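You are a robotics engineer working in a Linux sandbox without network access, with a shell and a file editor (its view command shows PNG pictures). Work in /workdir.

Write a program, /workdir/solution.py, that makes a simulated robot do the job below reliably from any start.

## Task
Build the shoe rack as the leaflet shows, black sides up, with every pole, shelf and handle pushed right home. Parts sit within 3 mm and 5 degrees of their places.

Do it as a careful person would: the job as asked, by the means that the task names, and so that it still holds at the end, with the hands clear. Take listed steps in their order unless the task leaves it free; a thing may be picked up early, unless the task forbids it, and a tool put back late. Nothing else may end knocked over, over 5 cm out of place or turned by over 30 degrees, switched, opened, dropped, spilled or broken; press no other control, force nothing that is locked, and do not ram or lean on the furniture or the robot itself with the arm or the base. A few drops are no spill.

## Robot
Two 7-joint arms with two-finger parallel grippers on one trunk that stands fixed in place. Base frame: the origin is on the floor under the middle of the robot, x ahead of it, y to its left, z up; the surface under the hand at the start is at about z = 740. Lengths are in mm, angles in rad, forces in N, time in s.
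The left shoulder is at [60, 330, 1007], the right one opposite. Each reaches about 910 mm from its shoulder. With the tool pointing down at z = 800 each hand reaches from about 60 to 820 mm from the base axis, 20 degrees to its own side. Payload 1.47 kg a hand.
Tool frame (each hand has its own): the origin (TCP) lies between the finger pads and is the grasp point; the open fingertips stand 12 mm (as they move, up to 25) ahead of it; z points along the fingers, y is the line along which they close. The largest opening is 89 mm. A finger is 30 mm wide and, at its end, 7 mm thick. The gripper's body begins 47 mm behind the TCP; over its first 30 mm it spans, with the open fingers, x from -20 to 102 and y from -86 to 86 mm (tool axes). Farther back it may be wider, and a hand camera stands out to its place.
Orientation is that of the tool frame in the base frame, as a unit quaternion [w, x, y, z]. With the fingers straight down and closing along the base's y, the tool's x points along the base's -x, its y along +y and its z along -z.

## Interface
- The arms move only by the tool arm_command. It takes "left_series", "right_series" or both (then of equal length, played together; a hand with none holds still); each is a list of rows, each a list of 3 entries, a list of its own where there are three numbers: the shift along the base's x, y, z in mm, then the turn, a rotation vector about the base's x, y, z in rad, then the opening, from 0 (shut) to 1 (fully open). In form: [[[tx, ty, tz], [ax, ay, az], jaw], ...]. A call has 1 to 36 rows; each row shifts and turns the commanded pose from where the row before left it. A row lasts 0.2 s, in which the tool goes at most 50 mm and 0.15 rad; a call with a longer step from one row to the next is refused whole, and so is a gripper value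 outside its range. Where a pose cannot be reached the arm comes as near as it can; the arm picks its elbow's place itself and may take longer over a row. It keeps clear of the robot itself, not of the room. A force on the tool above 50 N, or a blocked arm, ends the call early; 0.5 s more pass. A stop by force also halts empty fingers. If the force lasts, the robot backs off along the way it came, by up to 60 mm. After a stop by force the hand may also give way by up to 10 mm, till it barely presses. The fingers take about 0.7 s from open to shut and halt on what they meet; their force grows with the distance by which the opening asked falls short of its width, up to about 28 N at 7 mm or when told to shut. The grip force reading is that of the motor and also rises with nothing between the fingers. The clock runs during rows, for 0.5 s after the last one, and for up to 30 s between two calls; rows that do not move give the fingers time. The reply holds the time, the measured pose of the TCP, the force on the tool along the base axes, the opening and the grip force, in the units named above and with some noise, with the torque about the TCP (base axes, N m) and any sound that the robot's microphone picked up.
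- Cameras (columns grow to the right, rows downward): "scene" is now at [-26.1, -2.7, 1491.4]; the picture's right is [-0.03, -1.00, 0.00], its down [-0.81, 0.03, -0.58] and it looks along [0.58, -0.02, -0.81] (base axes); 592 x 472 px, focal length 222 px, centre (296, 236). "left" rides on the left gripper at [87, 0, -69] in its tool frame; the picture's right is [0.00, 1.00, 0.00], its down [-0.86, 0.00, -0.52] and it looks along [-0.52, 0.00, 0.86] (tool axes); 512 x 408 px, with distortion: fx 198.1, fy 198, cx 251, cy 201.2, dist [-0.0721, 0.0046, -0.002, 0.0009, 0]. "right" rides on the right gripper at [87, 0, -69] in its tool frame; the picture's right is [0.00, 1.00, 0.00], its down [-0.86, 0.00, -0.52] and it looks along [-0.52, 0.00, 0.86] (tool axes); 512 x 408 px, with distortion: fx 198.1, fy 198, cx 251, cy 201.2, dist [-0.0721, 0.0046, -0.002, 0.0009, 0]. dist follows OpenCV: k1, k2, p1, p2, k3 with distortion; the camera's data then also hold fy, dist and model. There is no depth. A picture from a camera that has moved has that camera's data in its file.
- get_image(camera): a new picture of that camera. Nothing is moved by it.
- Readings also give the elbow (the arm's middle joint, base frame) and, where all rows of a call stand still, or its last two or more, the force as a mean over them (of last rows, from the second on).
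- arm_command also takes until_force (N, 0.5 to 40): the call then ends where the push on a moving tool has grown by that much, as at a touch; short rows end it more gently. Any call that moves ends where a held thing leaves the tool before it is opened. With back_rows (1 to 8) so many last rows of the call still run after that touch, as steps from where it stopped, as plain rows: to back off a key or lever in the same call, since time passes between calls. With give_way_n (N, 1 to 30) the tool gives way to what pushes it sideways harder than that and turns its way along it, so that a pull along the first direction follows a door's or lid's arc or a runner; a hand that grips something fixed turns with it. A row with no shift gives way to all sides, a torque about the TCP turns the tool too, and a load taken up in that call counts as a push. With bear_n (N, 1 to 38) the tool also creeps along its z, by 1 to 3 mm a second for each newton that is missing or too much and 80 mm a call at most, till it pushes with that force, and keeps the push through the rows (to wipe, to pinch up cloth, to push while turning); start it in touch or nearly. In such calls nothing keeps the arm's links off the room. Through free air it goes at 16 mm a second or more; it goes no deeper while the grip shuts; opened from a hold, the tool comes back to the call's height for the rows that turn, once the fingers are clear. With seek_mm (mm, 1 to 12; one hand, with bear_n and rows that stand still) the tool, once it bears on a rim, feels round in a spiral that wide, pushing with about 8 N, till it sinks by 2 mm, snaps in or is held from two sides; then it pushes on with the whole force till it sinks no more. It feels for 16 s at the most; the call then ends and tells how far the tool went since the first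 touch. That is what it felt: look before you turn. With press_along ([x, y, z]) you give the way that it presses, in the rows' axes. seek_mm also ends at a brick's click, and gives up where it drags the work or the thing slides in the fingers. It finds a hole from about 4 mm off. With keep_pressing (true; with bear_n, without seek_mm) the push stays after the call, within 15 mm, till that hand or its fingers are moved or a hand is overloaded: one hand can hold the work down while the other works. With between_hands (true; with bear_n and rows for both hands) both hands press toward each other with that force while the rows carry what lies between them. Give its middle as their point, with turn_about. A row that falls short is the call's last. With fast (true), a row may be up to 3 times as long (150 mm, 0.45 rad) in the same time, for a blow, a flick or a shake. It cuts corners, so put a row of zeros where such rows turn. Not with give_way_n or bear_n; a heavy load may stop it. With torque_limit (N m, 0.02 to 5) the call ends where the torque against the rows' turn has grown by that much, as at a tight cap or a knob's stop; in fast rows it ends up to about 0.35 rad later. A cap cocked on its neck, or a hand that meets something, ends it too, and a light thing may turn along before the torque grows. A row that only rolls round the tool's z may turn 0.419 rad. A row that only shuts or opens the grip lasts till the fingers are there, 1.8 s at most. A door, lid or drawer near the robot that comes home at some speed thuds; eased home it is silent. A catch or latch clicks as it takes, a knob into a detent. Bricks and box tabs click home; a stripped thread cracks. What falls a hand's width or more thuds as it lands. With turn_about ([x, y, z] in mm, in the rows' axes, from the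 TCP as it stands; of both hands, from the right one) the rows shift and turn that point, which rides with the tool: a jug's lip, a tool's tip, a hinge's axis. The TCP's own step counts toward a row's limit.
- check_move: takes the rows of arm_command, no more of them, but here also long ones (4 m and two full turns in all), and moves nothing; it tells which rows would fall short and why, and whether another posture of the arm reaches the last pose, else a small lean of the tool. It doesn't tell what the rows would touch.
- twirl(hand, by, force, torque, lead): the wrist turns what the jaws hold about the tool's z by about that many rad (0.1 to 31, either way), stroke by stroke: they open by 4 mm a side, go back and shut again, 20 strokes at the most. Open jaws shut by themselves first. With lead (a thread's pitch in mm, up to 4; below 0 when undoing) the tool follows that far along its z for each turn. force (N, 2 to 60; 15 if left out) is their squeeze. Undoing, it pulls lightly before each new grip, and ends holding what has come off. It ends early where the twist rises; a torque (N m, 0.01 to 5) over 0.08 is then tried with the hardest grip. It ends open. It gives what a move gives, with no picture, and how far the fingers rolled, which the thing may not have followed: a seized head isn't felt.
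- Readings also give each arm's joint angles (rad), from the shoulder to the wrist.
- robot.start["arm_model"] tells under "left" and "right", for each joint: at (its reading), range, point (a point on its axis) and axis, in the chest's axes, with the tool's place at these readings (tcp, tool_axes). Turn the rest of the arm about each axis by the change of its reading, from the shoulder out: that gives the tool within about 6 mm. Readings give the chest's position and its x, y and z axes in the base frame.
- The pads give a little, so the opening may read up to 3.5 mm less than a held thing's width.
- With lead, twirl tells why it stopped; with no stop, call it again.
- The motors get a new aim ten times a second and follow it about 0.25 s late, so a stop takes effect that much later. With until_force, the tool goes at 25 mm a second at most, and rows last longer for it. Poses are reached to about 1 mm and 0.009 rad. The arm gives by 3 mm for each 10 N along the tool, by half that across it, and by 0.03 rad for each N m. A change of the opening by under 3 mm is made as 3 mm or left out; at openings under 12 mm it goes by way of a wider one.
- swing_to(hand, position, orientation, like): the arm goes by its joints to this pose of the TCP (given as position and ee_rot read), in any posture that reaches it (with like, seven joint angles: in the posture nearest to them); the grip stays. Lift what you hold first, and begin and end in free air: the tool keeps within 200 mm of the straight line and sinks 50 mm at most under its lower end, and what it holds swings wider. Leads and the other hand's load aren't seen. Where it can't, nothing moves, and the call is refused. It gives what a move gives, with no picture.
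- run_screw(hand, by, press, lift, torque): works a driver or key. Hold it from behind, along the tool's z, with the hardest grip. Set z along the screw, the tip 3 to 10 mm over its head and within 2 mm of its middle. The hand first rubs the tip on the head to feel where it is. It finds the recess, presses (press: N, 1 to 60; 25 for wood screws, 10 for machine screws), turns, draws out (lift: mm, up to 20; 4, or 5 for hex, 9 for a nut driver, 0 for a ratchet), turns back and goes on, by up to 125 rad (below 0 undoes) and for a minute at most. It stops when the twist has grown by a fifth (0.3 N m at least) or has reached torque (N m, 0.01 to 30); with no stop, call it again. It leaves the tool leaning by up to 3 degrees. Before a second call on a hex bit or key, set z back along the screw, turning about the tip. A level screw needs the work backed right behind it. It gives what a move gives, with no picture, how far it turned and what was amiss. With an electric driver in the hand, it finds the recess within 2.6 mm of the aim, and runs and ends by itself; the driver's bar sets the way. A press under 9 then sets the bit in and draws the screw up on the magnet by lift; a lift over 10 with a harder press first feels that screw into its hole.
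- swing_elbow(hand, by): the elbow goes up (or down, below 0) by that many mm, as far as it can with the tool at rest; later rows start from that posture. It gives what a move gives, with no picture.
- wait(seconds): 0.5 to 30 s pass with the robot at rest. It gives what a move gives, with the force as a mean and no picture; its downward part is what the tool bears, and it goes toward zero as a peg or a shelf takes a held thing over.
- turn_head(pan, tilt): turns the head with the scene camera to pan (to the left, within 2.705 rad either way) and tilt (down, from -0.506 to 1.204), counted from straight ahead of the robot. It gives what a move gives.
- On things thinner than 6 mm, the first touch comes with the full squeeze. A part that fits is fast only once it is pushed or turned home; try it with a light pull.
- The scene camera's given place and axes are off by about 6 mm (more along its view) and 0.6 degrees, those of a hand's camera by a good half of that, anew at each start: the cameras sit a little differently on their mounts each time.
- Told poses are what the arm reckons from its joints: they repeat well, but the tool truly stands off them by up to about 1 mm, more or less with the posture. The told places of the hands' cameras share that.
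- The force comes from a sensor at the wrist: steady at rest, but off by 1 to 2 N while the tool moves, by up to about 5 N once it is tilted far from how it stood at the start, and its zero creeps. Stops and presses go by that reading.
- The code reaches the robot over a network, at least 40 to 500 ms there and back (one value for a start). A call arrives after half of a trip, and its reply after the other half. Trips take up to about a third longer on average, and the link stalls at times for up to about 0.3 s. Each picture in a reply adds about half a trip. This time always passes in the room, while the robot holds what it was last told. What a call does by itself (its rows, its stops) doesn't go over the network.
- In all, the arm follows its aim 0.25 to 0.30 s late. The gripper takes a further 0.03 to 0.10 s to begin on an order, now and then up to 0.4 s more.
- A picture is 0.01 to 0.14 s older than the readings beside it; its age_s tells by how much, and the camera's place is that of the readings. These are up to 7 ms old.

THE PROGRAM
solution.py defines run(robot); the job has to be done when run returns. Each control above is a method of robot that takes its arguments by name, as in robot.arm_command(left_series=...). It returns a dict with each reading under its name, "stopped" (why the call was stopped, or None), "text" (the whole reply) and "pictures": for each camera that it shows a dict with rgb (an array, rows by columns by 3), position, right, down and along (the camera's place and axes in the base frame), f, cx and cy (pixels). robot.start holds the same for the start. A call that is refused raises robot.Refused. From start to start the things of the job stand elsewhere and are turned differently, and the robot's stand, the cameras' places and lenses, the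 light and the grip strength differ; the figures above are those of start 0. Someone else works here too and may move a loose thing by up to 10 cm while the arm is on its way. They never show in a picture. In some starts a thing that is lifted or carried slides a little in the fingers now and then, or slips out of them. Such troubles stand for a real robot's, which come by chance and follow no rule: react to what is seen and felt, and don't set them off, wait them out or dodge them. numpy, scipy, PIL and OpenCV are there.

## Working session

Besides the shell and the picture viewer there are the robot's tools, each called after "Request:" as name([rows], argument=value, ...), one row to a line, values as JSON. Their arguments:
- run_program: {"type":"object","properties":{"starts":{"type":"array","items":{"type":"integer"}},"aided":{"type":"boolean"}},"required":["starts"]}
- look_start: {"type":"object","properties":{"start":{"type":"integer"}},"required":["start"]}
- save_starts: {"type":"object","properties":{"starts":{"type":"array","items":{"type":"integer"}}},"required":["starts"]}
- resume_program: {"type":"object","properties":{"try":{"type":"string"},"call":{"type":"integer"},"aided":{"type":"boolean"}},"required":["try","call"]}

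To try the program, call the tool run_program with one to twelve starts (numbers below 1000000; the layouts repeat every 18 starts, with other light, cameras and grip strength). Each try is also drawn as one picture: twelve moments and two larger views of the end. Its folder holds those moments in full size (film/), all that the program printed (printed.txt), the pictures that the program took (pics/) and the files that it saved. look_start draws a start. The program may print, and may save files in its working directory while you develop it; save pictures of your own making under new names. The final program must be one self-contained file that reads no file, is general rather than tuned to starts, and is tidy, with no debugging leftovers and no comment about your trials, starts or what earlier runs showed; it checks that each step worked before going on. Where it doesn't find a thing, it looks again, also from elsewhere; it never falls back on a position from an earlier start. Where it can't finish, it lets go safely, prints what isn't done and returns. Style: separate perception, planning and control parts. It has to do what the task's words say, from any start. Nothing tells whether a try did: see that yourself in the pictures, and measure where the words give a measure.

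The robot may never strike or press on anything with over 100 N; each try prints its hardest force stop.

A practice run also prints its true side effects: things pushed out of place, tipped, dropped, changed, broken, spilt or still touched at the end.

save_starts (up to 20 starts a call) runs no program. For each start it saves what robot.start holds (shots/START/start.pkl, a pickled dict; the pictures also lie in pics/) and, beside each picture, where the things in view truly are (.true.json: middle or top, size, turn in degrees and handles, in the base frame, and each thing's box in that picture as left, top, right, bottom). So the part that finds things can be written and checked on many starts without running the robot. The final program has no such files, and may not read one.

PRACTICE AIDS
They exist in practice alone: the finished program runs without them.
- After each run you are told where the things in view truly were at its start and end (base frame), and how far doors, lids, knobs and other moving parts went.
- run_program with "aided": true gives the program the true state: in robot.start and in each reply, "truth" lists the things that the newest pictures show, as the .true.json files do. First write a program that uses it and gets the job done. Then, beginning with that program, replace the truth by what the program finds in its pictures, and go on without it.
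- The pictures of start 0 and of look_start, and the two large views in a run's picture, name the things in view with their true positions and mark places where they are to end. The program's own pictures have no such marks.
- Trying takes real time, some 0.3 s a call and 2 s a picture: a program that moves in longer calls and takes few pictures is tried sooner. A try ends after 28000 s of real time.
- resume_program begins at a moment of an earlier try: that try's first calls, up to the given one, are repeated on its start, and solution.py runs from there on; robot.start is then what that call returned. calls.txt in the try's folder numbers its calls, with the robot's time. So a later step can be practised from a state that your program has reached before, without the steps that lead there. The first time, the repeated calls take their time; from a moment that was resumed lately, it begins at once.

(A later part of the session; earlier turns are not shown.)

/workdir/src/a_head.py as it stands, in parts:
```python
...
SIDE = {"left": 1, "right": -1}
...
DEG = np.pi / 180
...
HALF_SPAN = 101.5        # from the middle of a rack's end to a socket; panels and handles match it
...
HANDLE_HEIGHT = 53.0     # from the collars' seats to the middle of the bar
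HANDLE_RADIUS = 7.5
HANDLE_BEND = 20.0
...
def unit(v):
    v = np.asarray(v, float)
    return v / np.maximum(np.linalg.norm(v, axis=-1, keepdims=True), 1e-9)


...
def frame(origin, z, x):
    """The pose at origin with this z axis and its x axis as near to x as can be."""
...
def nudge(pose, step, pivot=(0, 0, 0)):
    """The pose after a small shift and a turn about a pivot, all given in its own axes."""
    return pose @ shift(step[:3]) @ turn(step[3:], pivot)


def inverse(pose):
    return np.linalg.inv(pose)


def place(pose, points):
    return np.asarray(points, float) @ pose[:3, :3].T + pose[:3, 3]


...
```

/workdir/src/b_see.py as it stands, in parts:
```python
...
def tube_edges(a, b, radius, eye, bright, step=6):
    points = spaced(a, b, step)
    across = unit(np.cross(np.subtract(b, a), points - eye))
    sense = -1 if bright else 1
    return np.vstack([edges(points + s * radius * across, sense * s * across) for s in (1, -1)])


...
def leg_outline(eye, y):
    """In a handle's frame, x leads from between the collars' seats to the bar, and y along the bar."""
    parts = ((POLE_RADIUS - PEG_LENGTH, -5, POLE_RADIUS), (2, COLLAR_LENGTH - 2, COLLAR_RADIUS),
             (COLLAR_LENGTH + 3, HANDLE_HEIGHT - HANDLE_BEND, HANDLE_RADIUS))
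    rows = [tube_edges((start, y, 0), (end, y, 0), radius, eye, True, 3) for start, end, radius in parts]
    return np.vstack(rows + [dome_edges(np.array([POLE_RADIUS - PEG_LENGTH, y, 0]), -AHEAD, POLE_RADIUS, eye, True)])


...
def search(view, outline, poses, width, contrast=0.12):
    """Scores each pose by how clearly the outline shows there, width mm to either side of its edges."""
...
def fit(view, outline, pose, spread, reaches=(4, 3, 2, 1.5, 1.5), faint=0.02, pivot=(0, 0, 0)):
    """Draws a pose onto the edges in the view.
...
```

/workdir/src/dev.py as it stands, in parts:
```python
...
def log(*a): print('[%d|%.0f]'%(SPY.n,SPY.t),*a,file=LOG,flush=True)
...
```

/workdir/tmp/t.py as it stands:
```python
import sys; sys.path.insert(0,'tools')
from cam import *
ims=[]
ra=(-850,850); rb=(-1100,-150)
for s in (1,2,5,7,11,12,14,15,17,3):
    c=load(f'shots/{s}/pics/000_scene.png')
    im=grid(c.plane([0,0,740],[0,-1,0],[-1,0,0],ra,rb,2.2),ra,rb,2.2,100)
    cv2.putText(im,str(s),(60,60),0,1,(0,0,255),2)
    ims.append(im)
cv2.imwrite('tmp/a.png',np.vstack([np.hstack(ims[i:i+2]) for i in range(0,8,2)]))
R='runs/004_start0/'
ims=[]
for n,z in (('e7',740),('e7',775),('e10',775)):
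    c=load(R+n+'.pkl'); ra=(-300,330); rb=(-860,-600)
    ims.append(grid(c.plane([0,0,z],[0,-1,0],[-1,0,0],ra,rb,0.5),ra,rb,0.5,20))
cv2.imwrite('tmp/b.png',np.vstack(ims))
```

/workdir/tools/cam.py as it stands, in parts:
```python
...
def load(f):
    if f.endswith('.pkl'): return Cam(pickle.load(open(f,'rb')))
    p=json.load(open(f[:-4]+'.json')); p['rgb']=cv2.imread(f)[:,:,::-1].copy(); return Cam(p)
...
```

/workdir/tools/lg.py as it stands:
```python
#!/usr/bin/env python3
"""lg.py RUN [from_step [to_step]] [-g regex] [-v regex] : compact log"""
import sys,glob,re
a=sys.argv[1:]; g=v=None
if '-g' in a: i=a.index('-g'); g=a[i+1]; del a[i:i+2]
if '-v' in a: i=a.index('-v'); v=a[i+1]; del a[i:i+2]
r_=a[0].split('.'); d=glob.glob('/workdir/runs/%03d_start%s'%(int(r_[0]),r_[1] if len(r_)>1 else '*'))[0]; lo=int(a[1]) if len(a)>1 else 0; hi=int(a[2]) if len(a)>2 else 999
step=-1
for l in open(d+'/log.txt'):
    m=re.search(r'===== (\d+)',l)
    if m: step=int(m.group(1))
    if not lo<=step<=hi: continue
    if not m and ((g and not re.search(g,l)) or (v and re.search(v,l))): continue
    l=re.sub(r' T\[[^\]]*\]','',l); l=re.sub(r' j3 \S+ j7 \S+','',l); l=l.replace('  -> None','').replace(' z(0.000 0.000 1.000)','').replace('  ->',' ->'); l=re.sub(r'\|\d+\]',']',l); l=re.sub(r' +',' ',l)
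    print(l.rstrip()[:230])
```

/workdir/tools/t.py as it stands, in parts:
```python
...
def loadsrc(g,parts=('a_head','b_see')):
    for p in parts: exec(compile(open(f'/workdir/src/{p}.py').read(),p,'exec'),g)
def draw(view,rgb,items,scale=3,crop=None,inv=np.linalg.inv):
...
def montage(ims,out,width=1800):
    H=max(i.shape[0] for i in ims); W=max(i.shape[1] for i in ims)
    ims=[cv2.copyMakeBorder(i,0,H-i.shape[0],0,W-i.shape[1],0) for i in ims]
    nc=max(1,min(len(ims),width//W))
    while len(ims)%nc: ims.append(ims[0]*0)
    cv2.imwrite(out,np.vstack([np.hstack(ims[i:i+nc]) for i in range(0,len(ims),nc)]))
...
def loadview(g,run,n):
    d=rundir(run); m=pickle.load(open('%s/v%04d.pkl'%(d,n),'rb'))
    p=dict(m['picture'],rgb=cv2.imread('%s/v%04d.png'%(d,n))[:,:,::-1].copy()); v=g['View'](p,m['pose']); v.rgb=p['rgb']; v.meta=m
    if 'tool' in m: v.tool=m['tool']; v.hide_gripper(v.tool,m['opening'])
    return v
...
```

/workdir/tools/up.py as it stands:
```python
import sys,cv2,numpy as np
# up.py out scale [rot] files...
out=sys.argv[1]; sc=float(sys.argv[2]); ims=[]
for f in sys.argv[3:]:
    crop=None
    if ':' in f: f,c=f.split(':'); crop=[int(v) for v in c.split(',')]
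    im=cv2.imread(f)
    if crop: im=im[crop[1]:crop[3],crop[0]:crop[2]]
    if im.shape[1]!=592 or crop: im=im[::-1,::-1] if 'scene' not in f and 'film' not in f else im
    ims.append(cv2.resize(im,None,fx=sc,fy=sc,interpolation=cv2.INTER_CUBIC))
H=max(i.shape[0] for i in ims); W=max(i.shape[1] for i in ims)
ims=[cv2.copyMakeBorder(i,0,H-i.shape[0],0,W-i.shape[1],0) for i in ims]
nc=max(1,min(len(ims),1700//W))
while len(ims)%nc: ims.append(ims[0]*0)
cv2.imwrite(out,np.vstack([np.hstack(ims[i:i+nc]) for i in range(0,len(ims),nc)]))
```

```bash
cd /workdir; for r in 42.10 42.16; do python3 tools/lg.py $r 17 18 -g 'EXC|HELD|find_h|touch|grip|find_sock|press ' | cut -c1-170 | head -48; done
```

```text
[574] ===== 17 left handle
[578] grip -> 25.900 left at <300.2 416.8 1179.3 y19.70 z(-0.001 0.004 -1.000)> F[-0.2 -0.1 0.9] o25.9 sw28
[582] find_handle -> <275.2 179.9 748.5 y-9.23>
[584] find_handle -> <273.9 179.1 748.5 y-9.30>
[585] touch -> True left at <324.1 180.1 798.0 y80.72 z(0.204 -0.031 -0.979)> F[-0.9 -0.5 0.4] o25.9 sw2
[586] grip -> 25.900 left at <325.1 179.8 797.9 y80.72 z(0.204 -0.031 -0.979)> F[-1.4 -0.4 0.4] o25.9 sw2
[587] EXC Mishap('the handle did not come between the fingers')
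[587] ===== 17 left handle
[592] grip -> 25.900 left at <301.0 417.7 1179.8 y19.92 z(-0.004 -0.001 -1.000)> F[-0.5 -0.6 0.5] o25.9 sw13
[596] find_handle -> <274.5 179.5 748.5 y-9.07>
[598] find_handle -> <274.1 179.2 748.5 y-9.11>
[602] touch -> True left at <323.5 180.0 768.6 y80.86 z(0.203 -0.033 -0.979)> F[-1.8 0.6 2.1] o25.9 sw-0
[604] grip -> 14.800 left at <324.5 180.0 769.5 y80.85 z(0.206 -0.036 -0.978)> F[-0.8 0.3 0.5] o14.8 sw-0
[611] HELD handle truth-belief [ 0.1 -0.6 0.3] tilt 102 yaw -151.0
[611] find_sockets -> {(-1, 1):[ 386.8 188.7 1128. ], (1, 1):[ 589.6 183.8 1128. ]}
[615] HELD handle truth-belief [ 0.5 -0. 0.6] tilt 50 yaw 88.0
[615] find_held_handle -> <406.1 131.8 1172.1 y-91.85 z(0.019 0.689 0.724)>
[624] touch -> True left at <496.8 208.8 1191.9 y-1.61 z(-0.028 -0.984 0.173)> F[-0.5 -0.9 2.2] o14.8 sw-6
[625] EXC Mishap('the handle did not go into its sockets')
[625] ===== 17 left handle
[629] HELD handle truth-belief [-1. -0.9 2.1] tilt 102 yaw -154.0
[629] find_sockets -> {(-1, 1):[ 386.5 188.7 1128. ], (1, 1):[ 589.7 184. 1128. ]}
[632] HELD handle truth-belief [0.1 1.1 1.3] tilt 54 yaw 89.0
[632] find_held_handle -> <408.1 135.1 1175.2 y-91.16 z(0.012 0.635 0.772)>
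[639] touch -> True left at <496.7 207.5 1185.4 y-1.53 z(-0.027 -0.984 0.179)> F[-0.6 -1.8 1.9] o14.8 sw-4
[646] press -> (1178.950, 41.100) left at <496.9 208.7 1175.9 y-1.61 z(-0.028 -0.983 0.180)> F[-0.7 -1.2 2.8] o14.8 sw-5
[647] grip -> 29.500 left at <497.1 208.8 1175.7 y-1.61 z(-0.028 -0.983 0.183)> F[-0.2 -1. 1.9] o29.5 sw-5
[649] grip -> 0.000 left at <499.2 267.4 1164.2 y-1.61 z(-0.028 -0.983 0.183)> F[-0.3 -0.6 2.3] o0.0 sw-11
[654] touch -> True left at <500.1 182.3 1213.1 y-18.22 z(0.085 -0.024 -0.996)> F[-0.6 -0.1 1. ] o0.0 sw0
[660] press -> (1185.918, 42.700) left at <499.3 182.5 1212.2 y-18.33 z(0.091 -0.027 -0.996)> F[-0.6 -0.1 4. ] o0.0 sw1
[663] touch -> True left at <560.7 181.5 1214.3 y-16.61 z(0.248 -0.070 -0.966)> F[-1.2 0.1 1.9] o0.0 sw-1
[669] press -> (1185.913, 35.200) left at <560.9 182.2 1214.0 y-16.72 z(0.254 -0.073 -0.965)> F[-0.9 0.1 3.2] o0.0 sw-1
[672] touch -> True left at <436.0 183.4 1212.4 y-20.99 z(0.085 -0.036 -0.996)> F[-0.4 -0.3 1.2] o0.0 sw7
[678] press -> (1185.908, 36.200) left at <435.7 183.7 1212.1 y-21.10 z(0.082 -0.038 -0.996)> F[-0.7 0.2 3.3] o0.0 sw7
[679] ===== 18 right handle
[683] grip -> 25.900 right at <298.9 -463.0 1179.7 y-28.82 z(-0.000 -0.002 -1.000)> F[-0.8 -0.4 0.4] o25.9 sw21
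[688] find_handle -> <251.6 -181.1 748.5 y-2.07>
[690] find_handle -> <250.6 -180.9 748.5 y-2.00>
[693] touch -> True right at <300.5 -190.1 768.2 y-92.21 z(0.211 -0.010 -0.978)> F[-2.2 -1.5 2.9] o25.9 sw-4
[695] grip -> 14.800 right at <300.5 -190.5 769.4 y-92.20 z(0.212 -0.008 -0.977)> F[-0.7 -0.1 0.1] o14.8 sw-4
[702] HELD handle truth-belief [ 97.5 507.1 -59.2] tilt 0 yaw 89.0
[702] find_sockets -> {(-1, -1):[ 376.9 -217. 1128. ], (1, -1):[ 580.2 -220.9 1128. ]}
[706] HELD handle truth-belief [ 88.3 329.1 -39.3] tilt 0 yaw 89.0
[706] find_held_handle -> <399.1 -161.1 1173.2 y88.96 z(-0.010 -0.665 0.746)>
[710] touch -> True right at <485.1 -241.0 1184.0 y-1.23 z(0.021 0.977 0.214)> F[-1.1 0. 0.5] o14.8 sw-2
[717] press -> (1178.065, 42.700) right at <485.5 -241.2 1174.3 y-1.06 z(0.018 0.975 0.221)> F[-1.1 -0.7 2.2] o14.8 sw-4
[718] grip -> 29.500 right at <485.4 -241.3 1173.6 y-1.06 z(0.018 0.975 0.221)> F[-1.3 -0.6 -0.1] o29.5 sw-4
[720] grip -> 0.000 right at <484.2 -299.0 1160.9 y-1.22 z(0.021 0.975 0.221)> F[-1.2 -0.7 0.1] o0.0 sw-11
[587] ===== 17 left handle
[591] grip -> 25.900 left at <299.5 417.9 1180.1 y20.17 z(-0.002 0.002 -1.000)> F[-0.5 0.5 0.8] o25.9 sw23
[595] find_handle -> <283.1 170.4 748.5 y3.08>
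[597] find_handle -> <282.8 169.9 748.5 y2.83>
[602] touch -> True left at <332.2 180.7 768.9 y93.43 z(0.206 0.013 -0.978)> F[-1.1 0.8 2.2] o25.9 sw0
[604] grip -> 14.700 left at <332.2 180.5 770.0 y93.19 z(0.207 0.013 -0.978)> F[-0.4 0.8 0.8] o14.7 sw0
[611] HELD handle truth-belief [-0.9 -1.1 0.1] tilt 102 yaw -152.0
[611] find_sockets -> {(-1, 1):[ 393.7 184.3 1128. ], (1, 1):[ 597.8 178.1 1128. ]}
[615] HELD handle truth-belief [-1.2 -0.5 0.6] tilt 50 yaw 88.0
[615] find_held_handle -> <413.0 128.0 1171.9 y-91.63 z(0.022 0.693 0.721)>
[622] touch -> True left at <503.9 203.9 1191.2 y-1.74 z(-0.029 -0.986 0.164)> F[-0.6 0.9 1. ] o14.7 sw-5
[623] EXC Mishap('the handle did not go into its sockets')
[623] ===== 17 left handle
[627] HELD handle truth-belief [-0.9 -1.7 1.1] tilt 103 yaw -153.0
[627] find_sockets -> {(-1, 1):[ 393.5 185. 1128. ], (1, 1):[ 597.8 179.5 1128. ]}
[630] HELD handle truth-belief [-0.6 0. 1.8] tilt 54 yaw 89.0
[630] find_held_handle -> <415.1 131.2 1174.7 y-92.00 z(0.008 0.636 0.772)>
[635] touch -> True left at <504.1 203.9 1184.5 y-1.22 z(-0.021 -0.983 0.183)> F[-0.7 0.2 2. ] o14.7 sw-4
[643] press -> (1178.596, 42.500) left at <504.4 204.8 1175.6 y-1.55 z(-0.026 -0.984 0.176)> F[-0.4 0.9 3.9] o14.7 sw-4
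[644] grip -> 29.700 left at <504.4 204.8 1174.7 y-1.55 z(-0.026 -0.984 0.176)> F[-0.5 0.8 1.2] o29.7 sw-4
[646] grip -> 0.000 left at <505.7 263.6 1163.5 y-1.55 z(-0.026 -0.985 0.173)> F[-0.8 0.9 1.3] o0.0 sw-9
[650] touch -> True left at <507.5 178.2 1213.0 y-18.09 z(0.078 -0.020 -0.997)> F[-0.6 0.7 1.7] o0.0 sw-1
[656] press -> (1186.258, 43.500) left at <507.1 178.9 1212.5 y-18.46 z(0.079 -0.015 -0.997)> F[-0.3 0.4 3.5] o0.0 sw-1
[661] touch -> True left at <568.5 178.3 1215.0 y-16.97 z(0.250 -0.073 -0.966)> F[-0.4 0.7 1.4] o0.0 sw-2
[667] press -> (1186.607, 35.400) left at <568.1 178.1 1214.7 y-16.98 z(0.250 -0.071 -0.966)> F[-0.1 0.6 3.6] o0.0 sw-2
[670] touch -> True left at <442.2 179.8 1212.8 y-21.48 z(0.086 -0.031 -0.996)> F[-0.4 0.8 1.7] o0.0 sw5
[676] press -> (1186.285, 36.300) left at <441.6 179.7 1212.5 y-21.47 z(0.084 -0.026 -0.996)> F[-0.1 0.5 3.3] o0.0 sw4
[677] ===== 18 right handle
[680] grip -> 25.900 right at <299.9 -462.6 1179.8 y-28.96 z(-0.001 -0.004 -1.000)> F[ 0.3 -0.4 0.2] o25.9 sw28
[684] find_handle -> <246.0 -96.6 748.5 y0.77>
[686] find_handle -> <246.4 -96.3 748.5 y0.15>
[687] touch -> True right at <298.9 -103.9 766.1 y-89.35 z(0.048 0.000 -0.999)> F[0.1 0.1 0.5] o25.9 sw-0
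[689] grip -> 14.700 right at <298.8 -104.1 767.3 y-89.35 z(0.049 -0.001 -0.999)> F[ 0.3 -0.1 0.3] o14.7 sw-0
[696] HELD handle truth-belief [ 97. 507.1 -57. ] tilt 0 yaw 88.0
[696] find_sockets -> {(-1, -1):[ 380.3 -219.9 1128. ], (1, -1):[ 584.3 -225.4 1128. ]}
[700] HELD handle truth-belief [ 90.6 330.9 -42.3] tilt 0 yaw 88.0
[700] find_held_handle -> <402.8 -167.5 1176.8 y88.26 z(-0.017 -0.655 0.756)>
[708] touch -> True right at <489.0 -242.5 1187.6 y-1.95 z(0.034 0.998 0.058)> F[0. 0.4 0.5] o14.7 sw12
[715] press -> (1178.221, 42.900) right at <489.7 -243.2 1178.5 y-1.87 z(0.032 0.998 0.057)> F[-0.2 0.2 2.7] o14.7 sw11
[716] grip -> 29.700 right at <489.7 -243.3 1177.6 y-1.79 z(0.031 0.998 0.058)> F[0.3 0.1 0.3] o29.7 sw11
[718] grip -> 0.000 right at <487.6 -303.2 1174.2 y-1.79 z(0.031 0.998 0.058)> F[0.2 0. 0.2] o0.0 sw20
[724] touch -> True right at <494.3 -219.7 1212.4 y14.15 z(0.086 0.021 -0.996)> F[0.3 0. 1. ] o0.0 sw-25
[729] press -> (1185.685, 44.000) right at <494.0 -220.2 1212.1 y14.15 z(0.090 0.021 -0.996)> F[0.6 0.1 3.5] o0.0 sw-27
[732] touch -> True right at <557.5 -222.0 1213.4 y12.35 z(0.165 0.032 -0.986)> F[0.4 0. 1.4] o0.0 sw-22
[736] press -> (1185.923, 35.300) right at <556.7 -222.6 1212.9 y12.24 z(0.165 0.030 -0.986)> F[ 0.4 -0.2 3.7] o0.0 sw-21
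[740] touch -> True right at <429.4 -217.1 1212.7 y16.81 z(0.087 0.027 -0.996)> F[0.5 0. 1. ] o0.0 sw11
[746] press -> (1186.009, 37.100) right at <429.4 -217.2 1212.5 y16.57 z(0.088 0.031 -0.996)> F[0.4 0.2 2.8] o0.0 sw11
```

```bash
cd /workdir; python3 tools/lg.py 42.19 17 17 -v 'route|best_stance' | cut -c1-200 | sed -n 49,62p; ls runs/042_start19 | grep -v '^[vs][0-9]'; ls runs/042_start19/film; cat > tmp/x.py <<'E'
import sys; sys.path.insert(0,'tools')
from t import *
G=globals(); loadsrc(G)
ims=[]
for run,n in (('42.19',595),('42.10',615),('42.16',615)):
    V=loadview(G,run,n)
    for t in V.meta['truth']:
        if t['centre'][2]>1090: print(run,n,t['name'],t['centre'],t['yaw'],t['tilt'])
    ims.append(draw(V,V.rgb,[],1))
montage([cv2.resize(i,None,fx=1.3,fy=1.3) for i in ims],'tmp/a.png',2100)
E
python3 tmp/x.py
```

```text
[621] touch -> False left at <532.5 190.9 1206.2 y-16.75 z(0.166 -0.047 -0.985)> F[0.1 0.6 0.4] o0.0 sw-19
[623] press -> (1171.770, 0.100) left at <532.3 190.2 1198.2 y-16.75 z(0.166 -0.047 -0.985)> F[0.2 0.5 0.7] o0.0 sw-20
[624] travel left at <532.6 190.8 1234.9 y-16.64 z(0.167 -0.044 -0.985)> F[0. 0.3 0.7] o0.0 sw-22
[624] EXC Mishap('the part was not under the fingers that were to press it')
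[624] ===== 17 left handle
[625] travel left at <532.7 190.8 1234.5 y-16.75 z(0.166 -0.047 -0.985)> F[0.2 0.4 0.7] o0.0 sw-22
[625] align left at <532.7 190.8 1234.5 y-16.75 z(0.166 -0.047 -0.985)> F[0.2 0.4 0.7] o0.0 sw-22
[626] touch -> False left at <532.5 190.5 1206.9 y-16.75 z(0.166 -0.047 -0.985)> F[0.3 0.1 0.6] o0.0 sw-17
[628] press -> (1172.371, 0.000) left at <532.5 190.3 1198.8 y-16.75 z(0.166 -0.047 -0.985)> F[0.2 0.3 0.7] o0.0 sw-18
[629] travel left at <532.6 190.6 1235.1 y-16.75 z(0.166 -0.047 -0.985)> F[0.2 0.6 0.4] o0.0 sw-21
[629] EXC Mishap('the part was not under the fingers that were to press it')
[629] ===== 17 left handle
[630] travel left at <532.6 190.8 1234.8 y-16.75 z(0.166 -0.047 -0.985)> F[0.2 0.5 0.3] o0.0 sw-21
[630] align left at <532.6 190.8 1234.8 y-16.75 z(0.166 -0.047 -0.985)> F[0.2 0.5 0.3] o0.0 sw-21
calls.txt
film
film.png
log.txt
pics
printed.txt
solution.py
00_0s.png
01_30s.png
02_79s.png
03_118s.png
04_165s.png
05_232s.png
06_356s.png
07_489s.png
08_604s.png
09_709s.png
10_877s.png
11_973s.png
42.19 595 cloth shelf [531.0, -8.0, 1105.0] 92.0 0
42.19 595 rack handle [444.0, 116.0, 1193.0] 93.0 51
42.10 615 cloth shelf [484.0, -16.0, 1105.0] 89.0 0
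42.10 615 rack handle [406.0, 115.0, 1191.0] 88.0 50
42.16 615 cloth shelf [489.0, -21.0, 1105.0] 88.0 0
42.16 615 rack handle [412.0, 111.0, 1191.0] 88.0 50
```

View /workdir/tmp/a.png

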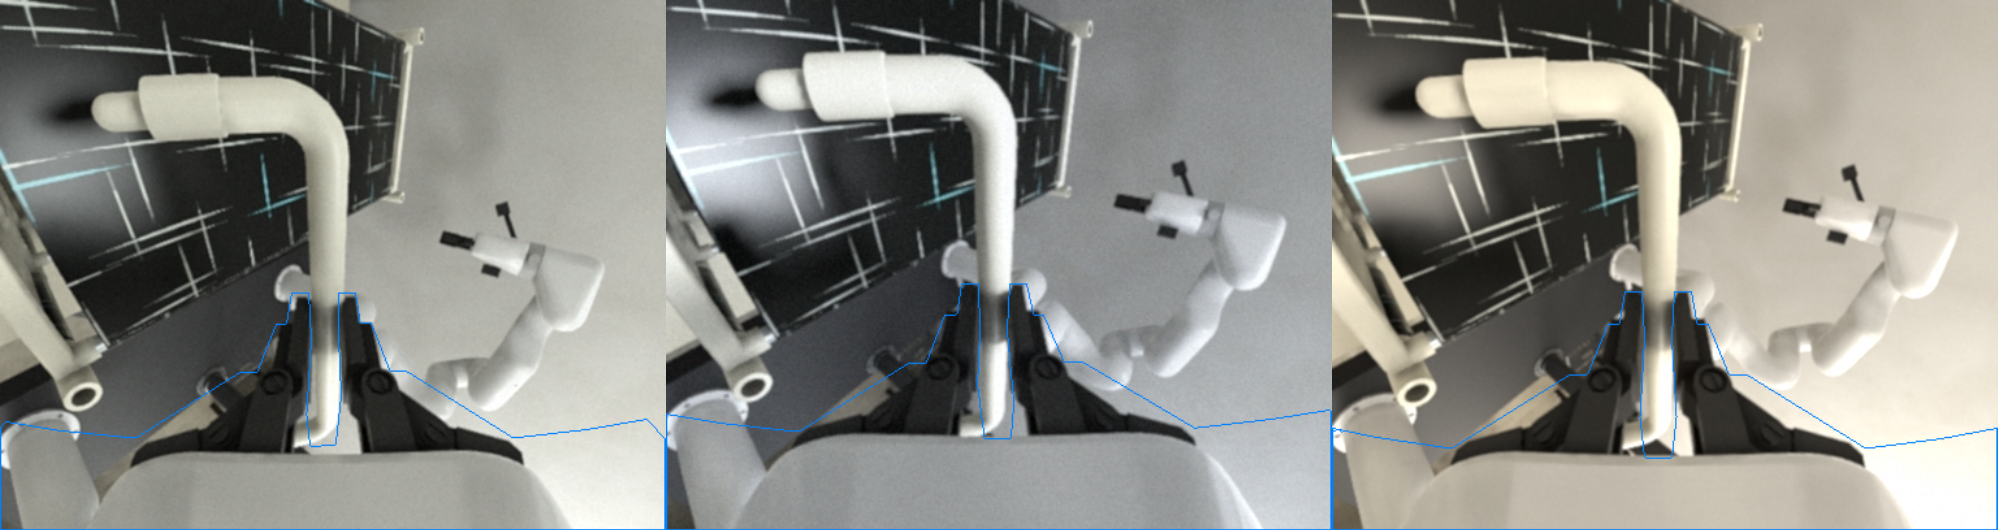

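```bash
cd /workdir; python3 tools/lg.py 42.19 17 17 -g 'route' | head -8; python3 tools/lg.py 42.16 17 17 -g 'route' | head -12; sed -n 595,613p runs/042_start19/calls.txt | cut -c1-220; python3 tools/up.py tmp/a.png 1 runs/042_start19/film/10_877s.png runs/042_start19/film/11_973s.png
```

```text
[571] ===== 17 left handle
[571] route [(552, -207, 1180), (300, -447, 1180), (300, -447, 1180)] gap 9 stretch 581
[573] route [(536, 192, 1220), (300, 433, 1220), (300, 433, 1180)] gap 9 stretch 603
[575] route [(319, 133, 892)] gap 45 stretch 459
[579] route [(369, 138, 801)] gap 15 stretch 280
[586] route [(301, 278, 1057)] gap 0 stretch 303
[587] route [(436, 268, 1228)] gap 60 stretch 456
[591] route [(436, 268, 1228), (453, 112, 1228), (453, 112, 1223)] gap 33 stretch 479
[587] ===== 17 left handle
[587] route [(496, -222, 1220), (300, -462, 1220), (300, -462, 1180)] gap 9 stretch 573
[589] route [(498, 176, 1220), (300, 418, 1220), (300, 418, 1180)] gap 9 stretch 582
[591] route [(274, 133, 892)] gap 42 stretch 457
[595] route [(332, 181, 801)] gap -12 stretch 256
[605] route [(266, 272, 1057)] gap -9 stretch 292
[606] route [(401, 256, 1228)] gap 60 stretch 442
[611] route [(401, 256, 1228), (421, 106, 1228), (421, 106, 1223)] gap 32 stretch 466
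[615] route [(421, 106, 1263), (504, 204, 1263), (504, 204, 1219)] gap 24 stretch 478
[623] ===== 17 left handle
[623] route [(504, 204, 1268), (413, 259, 1268), (413, 259, 1228)] gap 19 stretch 489
[627] route [(413, 259, 1228), (422, 107, 1228), (422, 107, 1224)] gap 32 stretch 473
595 891.3 s get_image
596 893.5 s arm_command
597 895.7 s arm_command
598 896.7 s arm_command
599 897.5 s arm_command
600 898.3 s arm_command
601 899.1 s arm_command
602 899.9 s arm_command
603 902.4 s arm_command
604 903.6 s arm_command
605 904.8 s arm_command
606 905.8 s arm_command
607 906.8 s arm_command
608 907.5 s arm_command
609 908.4 s arm_command
610 909.1 s arm_command
611 910.6 s arm_command
612 913.5 s arm_command
613 914.9 s arm_command
```

View /workdir/runs/042_start19/film.png

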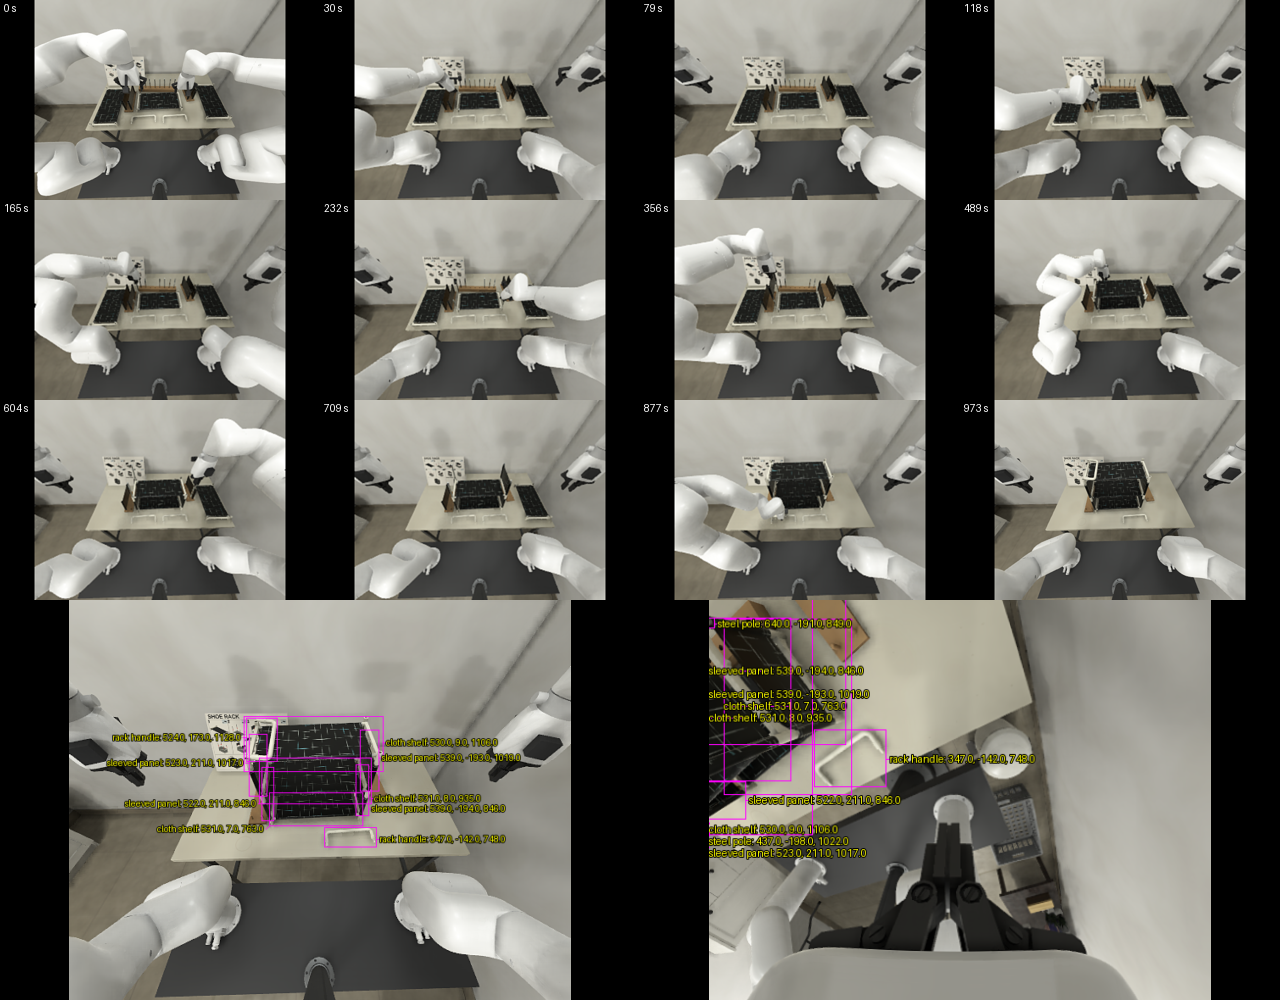

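```bash
cd /workdir; cat > tmp/hh.py <<'E'
import sys,re; sys.path.insert(0,'tools')
from t import *
G=globals(); loadsrc(G)
np.set_printoptions(precision=1,suppress=True)
def cases():
    for d in sorted(glob.glob('runs/03[5-9]_start*')+glob.glob('runs/04[0-9]_start*')):
        run='%d.%s'%(int(d[5:8]),d.split('start')[1]); step=None; view=None; held=None
        try: L=open(d+'/log.txt').readlines()
        except: continue
        for l in L:
            m=re.search(r'view (\d+) (left|right)',l)
            if m: view=(int(m.group(1)),m.group(2))
            m=re.search(r'find_held_handle +-> <(\S+) (\S+) (\S+) y(\S+) z\((\S+) (\S+) (\S+)\)',l)
            if m:
                v=[float(x) for x in m.groups()]; z=unit(v[4:7]); yaw=v[3]*DEG
                x=np.array([np.cos(yaw),np.sin(yaw),0]); x[2]=-(x@z)/z[2]
                yield run,view,frame(v[:3],z,x)
if __name__=='__main__':
  ims=[]
  for run,(n,hand),pose in cases():
    V=loadview(G,run,n); c=place(pose,(25,0,0))
    ts=[t for t in V.meta['truth'] or [] if t['name'].endswith('handle') and np.linalg.norm(t['centre']-c)<30]
    loc=inverse(V.tool)@pose
    print(run,n,hand,'fit roll %.1f'%(np.arcsin(pose[2,2])/DEG),'truth',ts and (ts[0]['tilt'],np.array(ts[0]['centre'])-c),'bar in tool',place(loc,(HANDLE_HEIGHT,0,0)),'cam',place(inverse(V.tool),V.eye))
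    if (run,hand) in (('42.19','left'),('42.10','right')):
        ims.append(draw(V,V.rgb,[(handle_outline,pose),(handle_outline,nudge(pose,(0,0,0,0,5*DEG,0),(HANDLE_HEIGHT,0,0)))],4,(40,20,300,260) if hand=='left' else (212,20,472,260)))
  montage(ims,'tmp/a.png',2100)
E
python3 tmp/hh.py
```

```text
36.11 605 left fit roll 48.1 truth (51, array([-0.2,  1.8,  0.5])) bar in tool [-7.2  0.2 21.1] cam [ 89.9  -1.  -73. ]
36.11 678 right fit roll 49.7 truth [] bar in tool [-9.4  0.1 20.8] cam [ 89.8   0.3 -73.9]
36.17 589 left fit roll 47.1 truth (50, array([-0.7,  0.9,  1.1])) bar in tool [-6.9 -0.3 22.5] cam [ 86.5   1.5 -71.9]
36.17 661 right fit roll 50.7 truth [] bar in tool [-7.3 -0.2 21. ] cam [ 82.1  -2.1 -68.8]
36.7 590 left fit roll 48.7 truth (50, array([-0.1,  0.4, -0.1])) bar in tool [-8.6 -0.1 19.3] cam [ 86.8  -5.5 -68. ]
36.7 659 right fit roll 48.7 truth [] bar in tool [-7.7  1.  21.8] cam [ 89.4   1.5 -70.9]
42.10 615 left fit roll 46.4 truth (50, array([0.5, 1.3, 1.7])) bar in tool [-8.3 -0.8 22.5] cam [ 86.3  -1.9 -73.6]
42.10 632 left fit roll 50.6 truth (54, array([0.3, 1.2, 0.9])) bar in tool [-8.4 -0.5 22.5] cam [ 86.3  -1.9 -73.6]
42.10 706 right fit roll 48.3 truth [] bar in tool [-7.9  0.8 22.5] cam [ 89.7   1.9 -70.5]
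42.12 601 left fit roll 48.4 truth (50, array([-0.1,  2.3, -0.2])) bar in tool [-7.7  1.  20.4] cam [ 88.1  -0.3 -70.7]
42.12 670 right fit roll 51.7 truth [] bar in tool [-9.  -0.6 19.5] cam [ 85.5   4.4 -69.9]
42.16 615 left fit roll 46.1 truth (50, array([-0.5,  1. ,  1.8])) bar in tool [-8.2 -1.  23. ] cam [ 87.9   0.3 -70.1]
42.16 630 left fit roll 50.5 truth (54, array([-0.4,  0.1,  1.4])) bar in tool [-8.4 -0.7 23.1] cam [ 87.9   0.3 -70.1]
42.16 700 right fit roll 49.1 truth [] bar in tool [-8.3  0.6 19.9] cam [ 86.8   0.5 -74.1]
42.19 595 left fit roll 45.6 truth (51, array([-0.3,  1.5,  3. ])) bar in tool [-7.8 -0.8 21.6] cam [ 91.5   1.9 -74.5]
42.4 588 left fit roll 46.2 truth (50, array([-0.5,  1. ,  2.1])) bar in tool [-7.9 -1.4 22.5] cam [ 90.5   0.8 -65.4]
42.4 664 right fit roll 49.6 truth [] bar in tool [-7.3 -0.2 19.7] cam [ 85.7  -0.2 -66.2]
42.5 597 left fit roll 47.6 truth (50, array([0. , 1. , 0.8])) bar in tool [-8.  -0.6 22.7] cam [ 83.8   1.5 -66.6]
42.5 664 right fit roll 50.6 truth [] bar in tool [-8.6  0.3 20.3] cam [ 82.9  -0.6 -65.2]
42.6 612 left fit roll 48.6 truth (50, array([ 0.8,  0.4, -1.5])) bar in tool [-7.7  0.4 22.6] cam [ 81.8  -3.7 -68.7]
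42.6 682 right fit roll 50.1 truth [] bar in tool [-8.1 -0.1 22.4] cam [ 87.1   2.8 -76.5]
42.8 607 left fit roll 48.9 truth (50, array([0.7, 0.4, 0.1])) bar in tool [-8.6 -0.4 22.3] cam [ 84.8   1.7 -66.6]
42.8 678 right fit roll 46.3 truth [] bar in tool [-7.2 -0.1 22.7] cam [ 90.9  -0.6 -76.2]
42.9 621 left fit roll 46.8 truth (48, array([0.1, 1. , 1.4])) bar in tool [-7.6 -0.3 22.4] cam [ 85.5  -0.3 -69.2]
42.9 693 right fit roll 45.0 truth [] bar in tool [-7.1  0.8 22.5] cam [ 82.8   6.1 -68.3]
```

View /workdir/tmp/a.png

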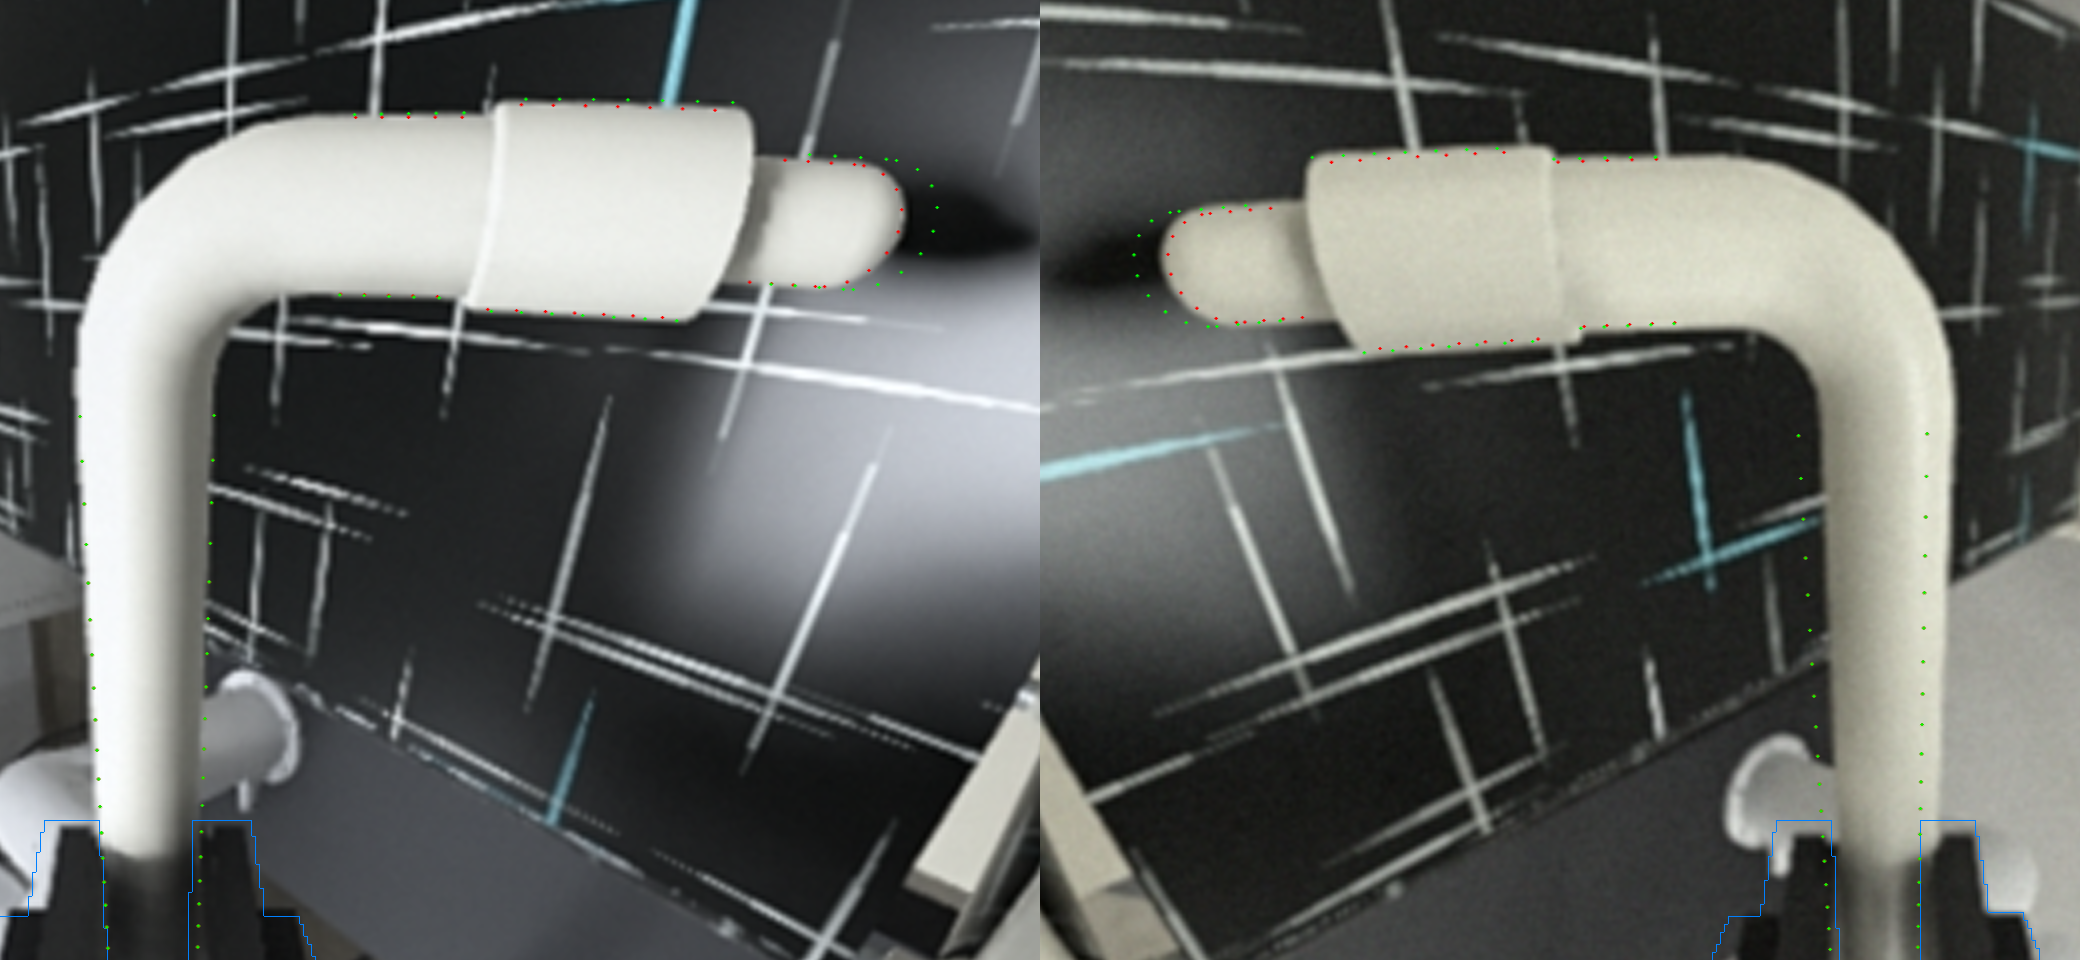

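```bash
cd /workdir; cat > tmp/x.py <<'E'
import sys; sys.path.insert(0,'tmp')
from hh import *
def held_outline(eye,leg):
    y=leg*HALF_SPAN; bar=tube_edges((HANDLE_HEIGHT,leg*25,0),(HANDLE_HEIGHT,leg*(HALF_SPAN-HANDLE_BEND),0),HANDLE_RADIUS,eye,True,3)
    a=np.linspace(0.1,np.pi/2-0.1,6); c=np.array([HANDLE_HEIGHT-HANDLE_BEND,leg*(HALF_SPAN-HANDLE_BEND),0])
    return np.vstack([bar,leg_outline(eye,y)])
errs=[]
ims=[]
for run,(n,hand),pose in cases():
    V=loadview(G,run,n); c=place(pose,(25,0,0)); leg=SIDE[hand]
    ts=[t for t in V.meta['truth'] or [] if t['name'].endswith('handle') and np.linalg.norm(t['centre']-c)<30]
    o=functools.partial(held_outline,leg=leg); pivot=(HANDLE_HEIGHT,leg*60,0); out=[]
    for spread in ((3,3,3,0,0.05,0),(3,3,1,0,0.05,0),(3,3,3,0.01,0.05,0.01)):
        p,s=fit(V,o,pose,spread,(8,6,4,3,3),pivot=pivot)
        d=inverse(pose)@p
        out.append((np.arcsin(p[2,2])/DEG,place(d,pivot)-pivot,s))
    print(run,hand,'old %.1f'%(np.arcsin(pose[2,2])/DEG),'truth',ts and ts[0]['tilt'],' | '.join('%.1f %s %.2f'%o_ for o_ in out))
    if ts: errs.append([np.arcsin(pose[2,2])/DEG-ts[0]['tilt']]+[o_[0]-ts[0]['tilt'] for o_ in out])
print(np.mean(errs,0),np.std(errs,0))
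E
python3 tmp/x.py
```

```text
36.11 left old 48.1 truth 51 50.5 [ 1.  -0.1 -1.1] 0.75 | 50.0 [ 0.9 -0.1 -0.6] 0.75 | 48.9 [ 0.7 -0.7  0.7] 0.84
36.11 right old 49.7 truth [] 50.2 [ 0.2  0.  -0.2] 0.88 | 50.1 [ 0.1  0.  -0.1] 0.88 | 50.1 [ 0.2  0.  -0.3] 0.88
36.17 left old 47.1 truth 50 51.5 [ 1.2 -0.1 -2.5] 0.87 | 50.8 [ 1.1 -0.1 -1.9] 0.84 | 48.9 [ 0.7 -0.6 -0.1] 0.85
36.17 right old 50.7 truth [] 51.2 [-0.1 -0.1 -1. ] 0.94 | 51.0 [-0.2 -0.1 -0.8] 0.93 | 50.8 [-0.2  0.  -0.5] 0.93
36.7 left old 48.7 truth 50 49.2 [ 0.3 -0.   0.2] 0.84 | 49.3 [ 0.3 -0.   0.2] 0.84 | 49.5 [ 0.4  0.1 -0.6] 0.88
36.7 right old 48.7 truth [] 50.3 [ 0.6  0.1 -0.5] 0.88 | 50.2 [ 0.6  0.1 -0.3] 0.88 | 50.0 [ 0.6  0.1 -0.4] 0.88
42.10 left old 46.4 truth 50 48.6 [ 0.8 -0.1 -0.7] 0.89 | 48.3 [ 0.8 -0.1 -0.5] 0.89 | 48.2 [ 0.8 -0.1 -0.5] 0.89
42.10 left old 50.6 truth 54 51.8 [ 0.4 -0.  -0.4] 0.85 | 51.7 [ 0.4 -0.  -0.3] 0.85 | 51.3 [ 0.4 -0.1  0. ] 0.84
42.10 right old 48.3 truth [] 49.2 [ 0.4 -0.  -0.1] 0.88 | 49.1 [ 0.4 -0.  -0.1] 0.88 | 49.5 [ 0.5 -0.1 -0.5] 0.87
42.12 left old 48.4 truth 50 49.4 [ 0.1  0.  -0.9] 0.95 | 49.1 [ 0.1  0.  -0.5] 0.94 | 48.5 [ 0.1 -0.2  0. ] 0.94
42.12 right old 51.7 truth [] 50.3 [-1.5 -0.2 -1.1] 0.91 | 49.9 [-1.6 -0.2 -0.7] 0.88 | 50.5 [-1.5 -0.3 -1.4] 0.91
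42.16 left old 46.1 truth 50 49.1 [ 1.3 -0.1 -0.7] 0.91 | 48.8 [ 1.3 -0.1 -0.5] 0.89 | 49.0 [ 1.4 -0.1 -0.9] 0.91
42.16 left old 50.5 truth 54 53.4 [ 1.1 -0.  -1.2] 0.88 | 53.0 [ 1.  -0.  -0.8] 0.88 | 53.3 [ 1.1 -0.  -1.4] 0.88
42.16 right old 49.1 truth [] 49.1 [0.5 0.  1. ] 0.89 | 49.4 [0.5 0.  0.6] 0.89 | 49.3 [ 0.5 -0.1  0.3] 0.90
42.19 left old 45.6 truth 51 51.4 [ 2.9 -0.1 -0.7] 0.93 | 51.1 [ 2.8 -0.1 -0.4] 0.93 | 50.4 [ 2.7 -0.3 -0. ] 0.92
42.4 left old 46.2 truth 50 46.7 [ 1.5 -0.1  2.1] 0.83 | 47.5 [ 1.6 -0.1  1.3] 0.84 | 47.4 [1.6 0.  1.3] 0.85
42.4 right old 49.6 truth [] 50.3 [-0.3 -0.1 -1.4] 0.94 | 49.9 [-0.3 -0.1 -0.9] 0.92 | 49.0 [-0.4  0.3  0.6] 0.92
42.5 left old 47.6 truth 50 49.3 [ 0.7 -0.1 -0.6] 0.88 | 49.1 [ 0.6 -0.1 -0.4] 0.88 | 49.4 [ 0.7 -0.1 -0.9] 0.90
42.5 right old 50.6 truth [] 50.9 [-0.8 -0.1 -1.7] 0.90 | 50.5 [-0.8 -0.1 -1.2] 0.92 | 49.8 [-0.9  0.2 -0. ] 0.91
42.6 left old 48.6 truth 50 51.9 [ 0.6 -0.1 -2.5] 0.83 | 51.5 [ 0.5 -0.1 -2.1] 0.81 | 49.3 [-0.  -0.6 -0.2] 0.86
42.6 right old 50.1 truth [] 51.6 [-0.1 -0.1 -1.9] 0.91 | 50.9 [-0.2 -0.1 -1.4] 0.90 | 50.6 [-0.3  0.1 -1.2] 0.91
42.8 left old 48.9 truth 50 48.1 [-0.1 -0.   0.7] 0.86 | 48.2 [-0.1 -0.   0.6] 0.86 | 48.3 [-0.   0.1  0.1] 0.89
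42.8 right old 46.3 truth [] 51.9 [ 1.4  0.  -3.1] 0.89 | 50.3 [ 1.2  0.  -1.8] 0.87 | 50.0 [ 1.1  0.5 -1.3] 0.87
42.9 left old 46.8 truth 48 47.7 [ 0.6 -0.1  0.2] 0.86 | 47.8 [ 0.6 -0.1  0.1] 0.86 | 47.6 [ 0.7 -0.1 -0. ] 0.86
42.9 right old 45.0 truth [] 47.1 [ 0.9  0.2 -0.5] 0.83 | 47.0 [ 0.9  0.2 -0.4] 0.83 | 46.3 [0.8 0.3 0.2] 0.84
[-2.7 -0.7 -0.8 -1.3] [1.2 1.3 1.1 0.8]
```

```bash
cd /workdir; python3 - <<'E'
import json,glob
for f in sorted(glob.glob('shots/[0-3]/pics/*scene*.true.json')):
    d=json.load(open(f)); L=d if isinstance(d,list) else d.get('things',d)
    for t in L:
        if 'handle' in t['name']: print(t)
E
cat > tmp/x.py <<'E'
import sys; sys.path.insert(0,'tmp')
import hh
from hh import *
def held_outline(eye,leg):
    y=leg*HALF_SPAN; bar=tube_edges((HANDLE_HEIGHT,leg*25,0),(HANDLE_HEIGHT,leg*(HALF_SPAN-HANDLE_BEND),0),HANDLE_RADIUS,eye,True,3)
    return np.vstack([bar,leg_outline(eye,y)])
C=[(run,hand,pose,loadview(G,run,n)) for run,(n,hand),pose in cases()]
for peg in (16,15.5,15,14.5):
  G['PEG_LENGTH']=peg; errs=[]; sup=[]; rr=[]
  for run,hand,pose,V in C:
    c=place(pose,(25,0,0)); leg=SIDE[hand]
    ts=[t for t in V.meta['truth'] or [] if t['name'].endswith('handle') and np.linalg.norm(t['centre']-c)<30]
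    o=functools.partial(held_outline,leg=leg); pivot=(HANDLE_HEIGHT,leg*60,0)
    p,s=fit(V,o,pose,(3,3,3,0.01,0.05,0.01),(8,6,4,3,3),pivot=pivot); sup.append(s)
    if ts: errs.append(np.arcsin(p[2,2])/DEG-ts[0]['tilt'])
    else: rr.append(np.arcsin(p[2,2])/DEG)
  print(peg,np.mean(errs),np.std(errs),np.mean(sup),np.mean(rr),np.std(rr))
E
python3 tmp/x.py
```

```text
{'name': 'rack handle', 'centre': [279.0, 130.0, 748.0], 'size': [17.0, 220.0, 78.0], 'yaw': -1.0, 'tilt': 92, 'foot_top_z': [739.0, 758.0], 'box': [222, 277, 286, 299]}
{'name': 'rack handle', 'centre': [346.0, 129.0, 748.0], 'size': [17.0, 220.0, 78.0], 'yaw': 3.0, 'tilt': 92, 'foot_top_z': [739.0, 758.0], 'box': [211, 275, 286, 302]}
{'name': 'rack handle', 'centre': [293.0, 71.0, 748.0], 'size': [17.0, 220.0, 78.0], 'yaw': 0.0, 'tilt': 92, 'foot_top_z': [739.0, 758.0], 'box': [204, 323, 294, 363]}
{'name': 'rack handle', 'centre': [281.0, 183.0, 748.0], 'size': [17.0, 220.0, 78.0], 'yaw': 6.0, 'tilt': 92, 'foot_top_z': [739.0, 758.0], 'box': [198, 282, 279, 310]}
16 -1.2708488701028386 0.7606744162415182 0.884897620677948 49.63472035610737 1.1831526207659582
15.5 -1.1947166086024374 0.7475529584176214 0.8738887524604797 49.72384158376128 1.2101015815801028
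15 -1.0632755620448886 0.7461582424218359 0.8721661043167114 49.789134572806574 1.2212290972732964
14.5 -1.0366257919903066 0.7257960469628725 0.8716683387756348 49.83178404711673 1.216806744368991
```

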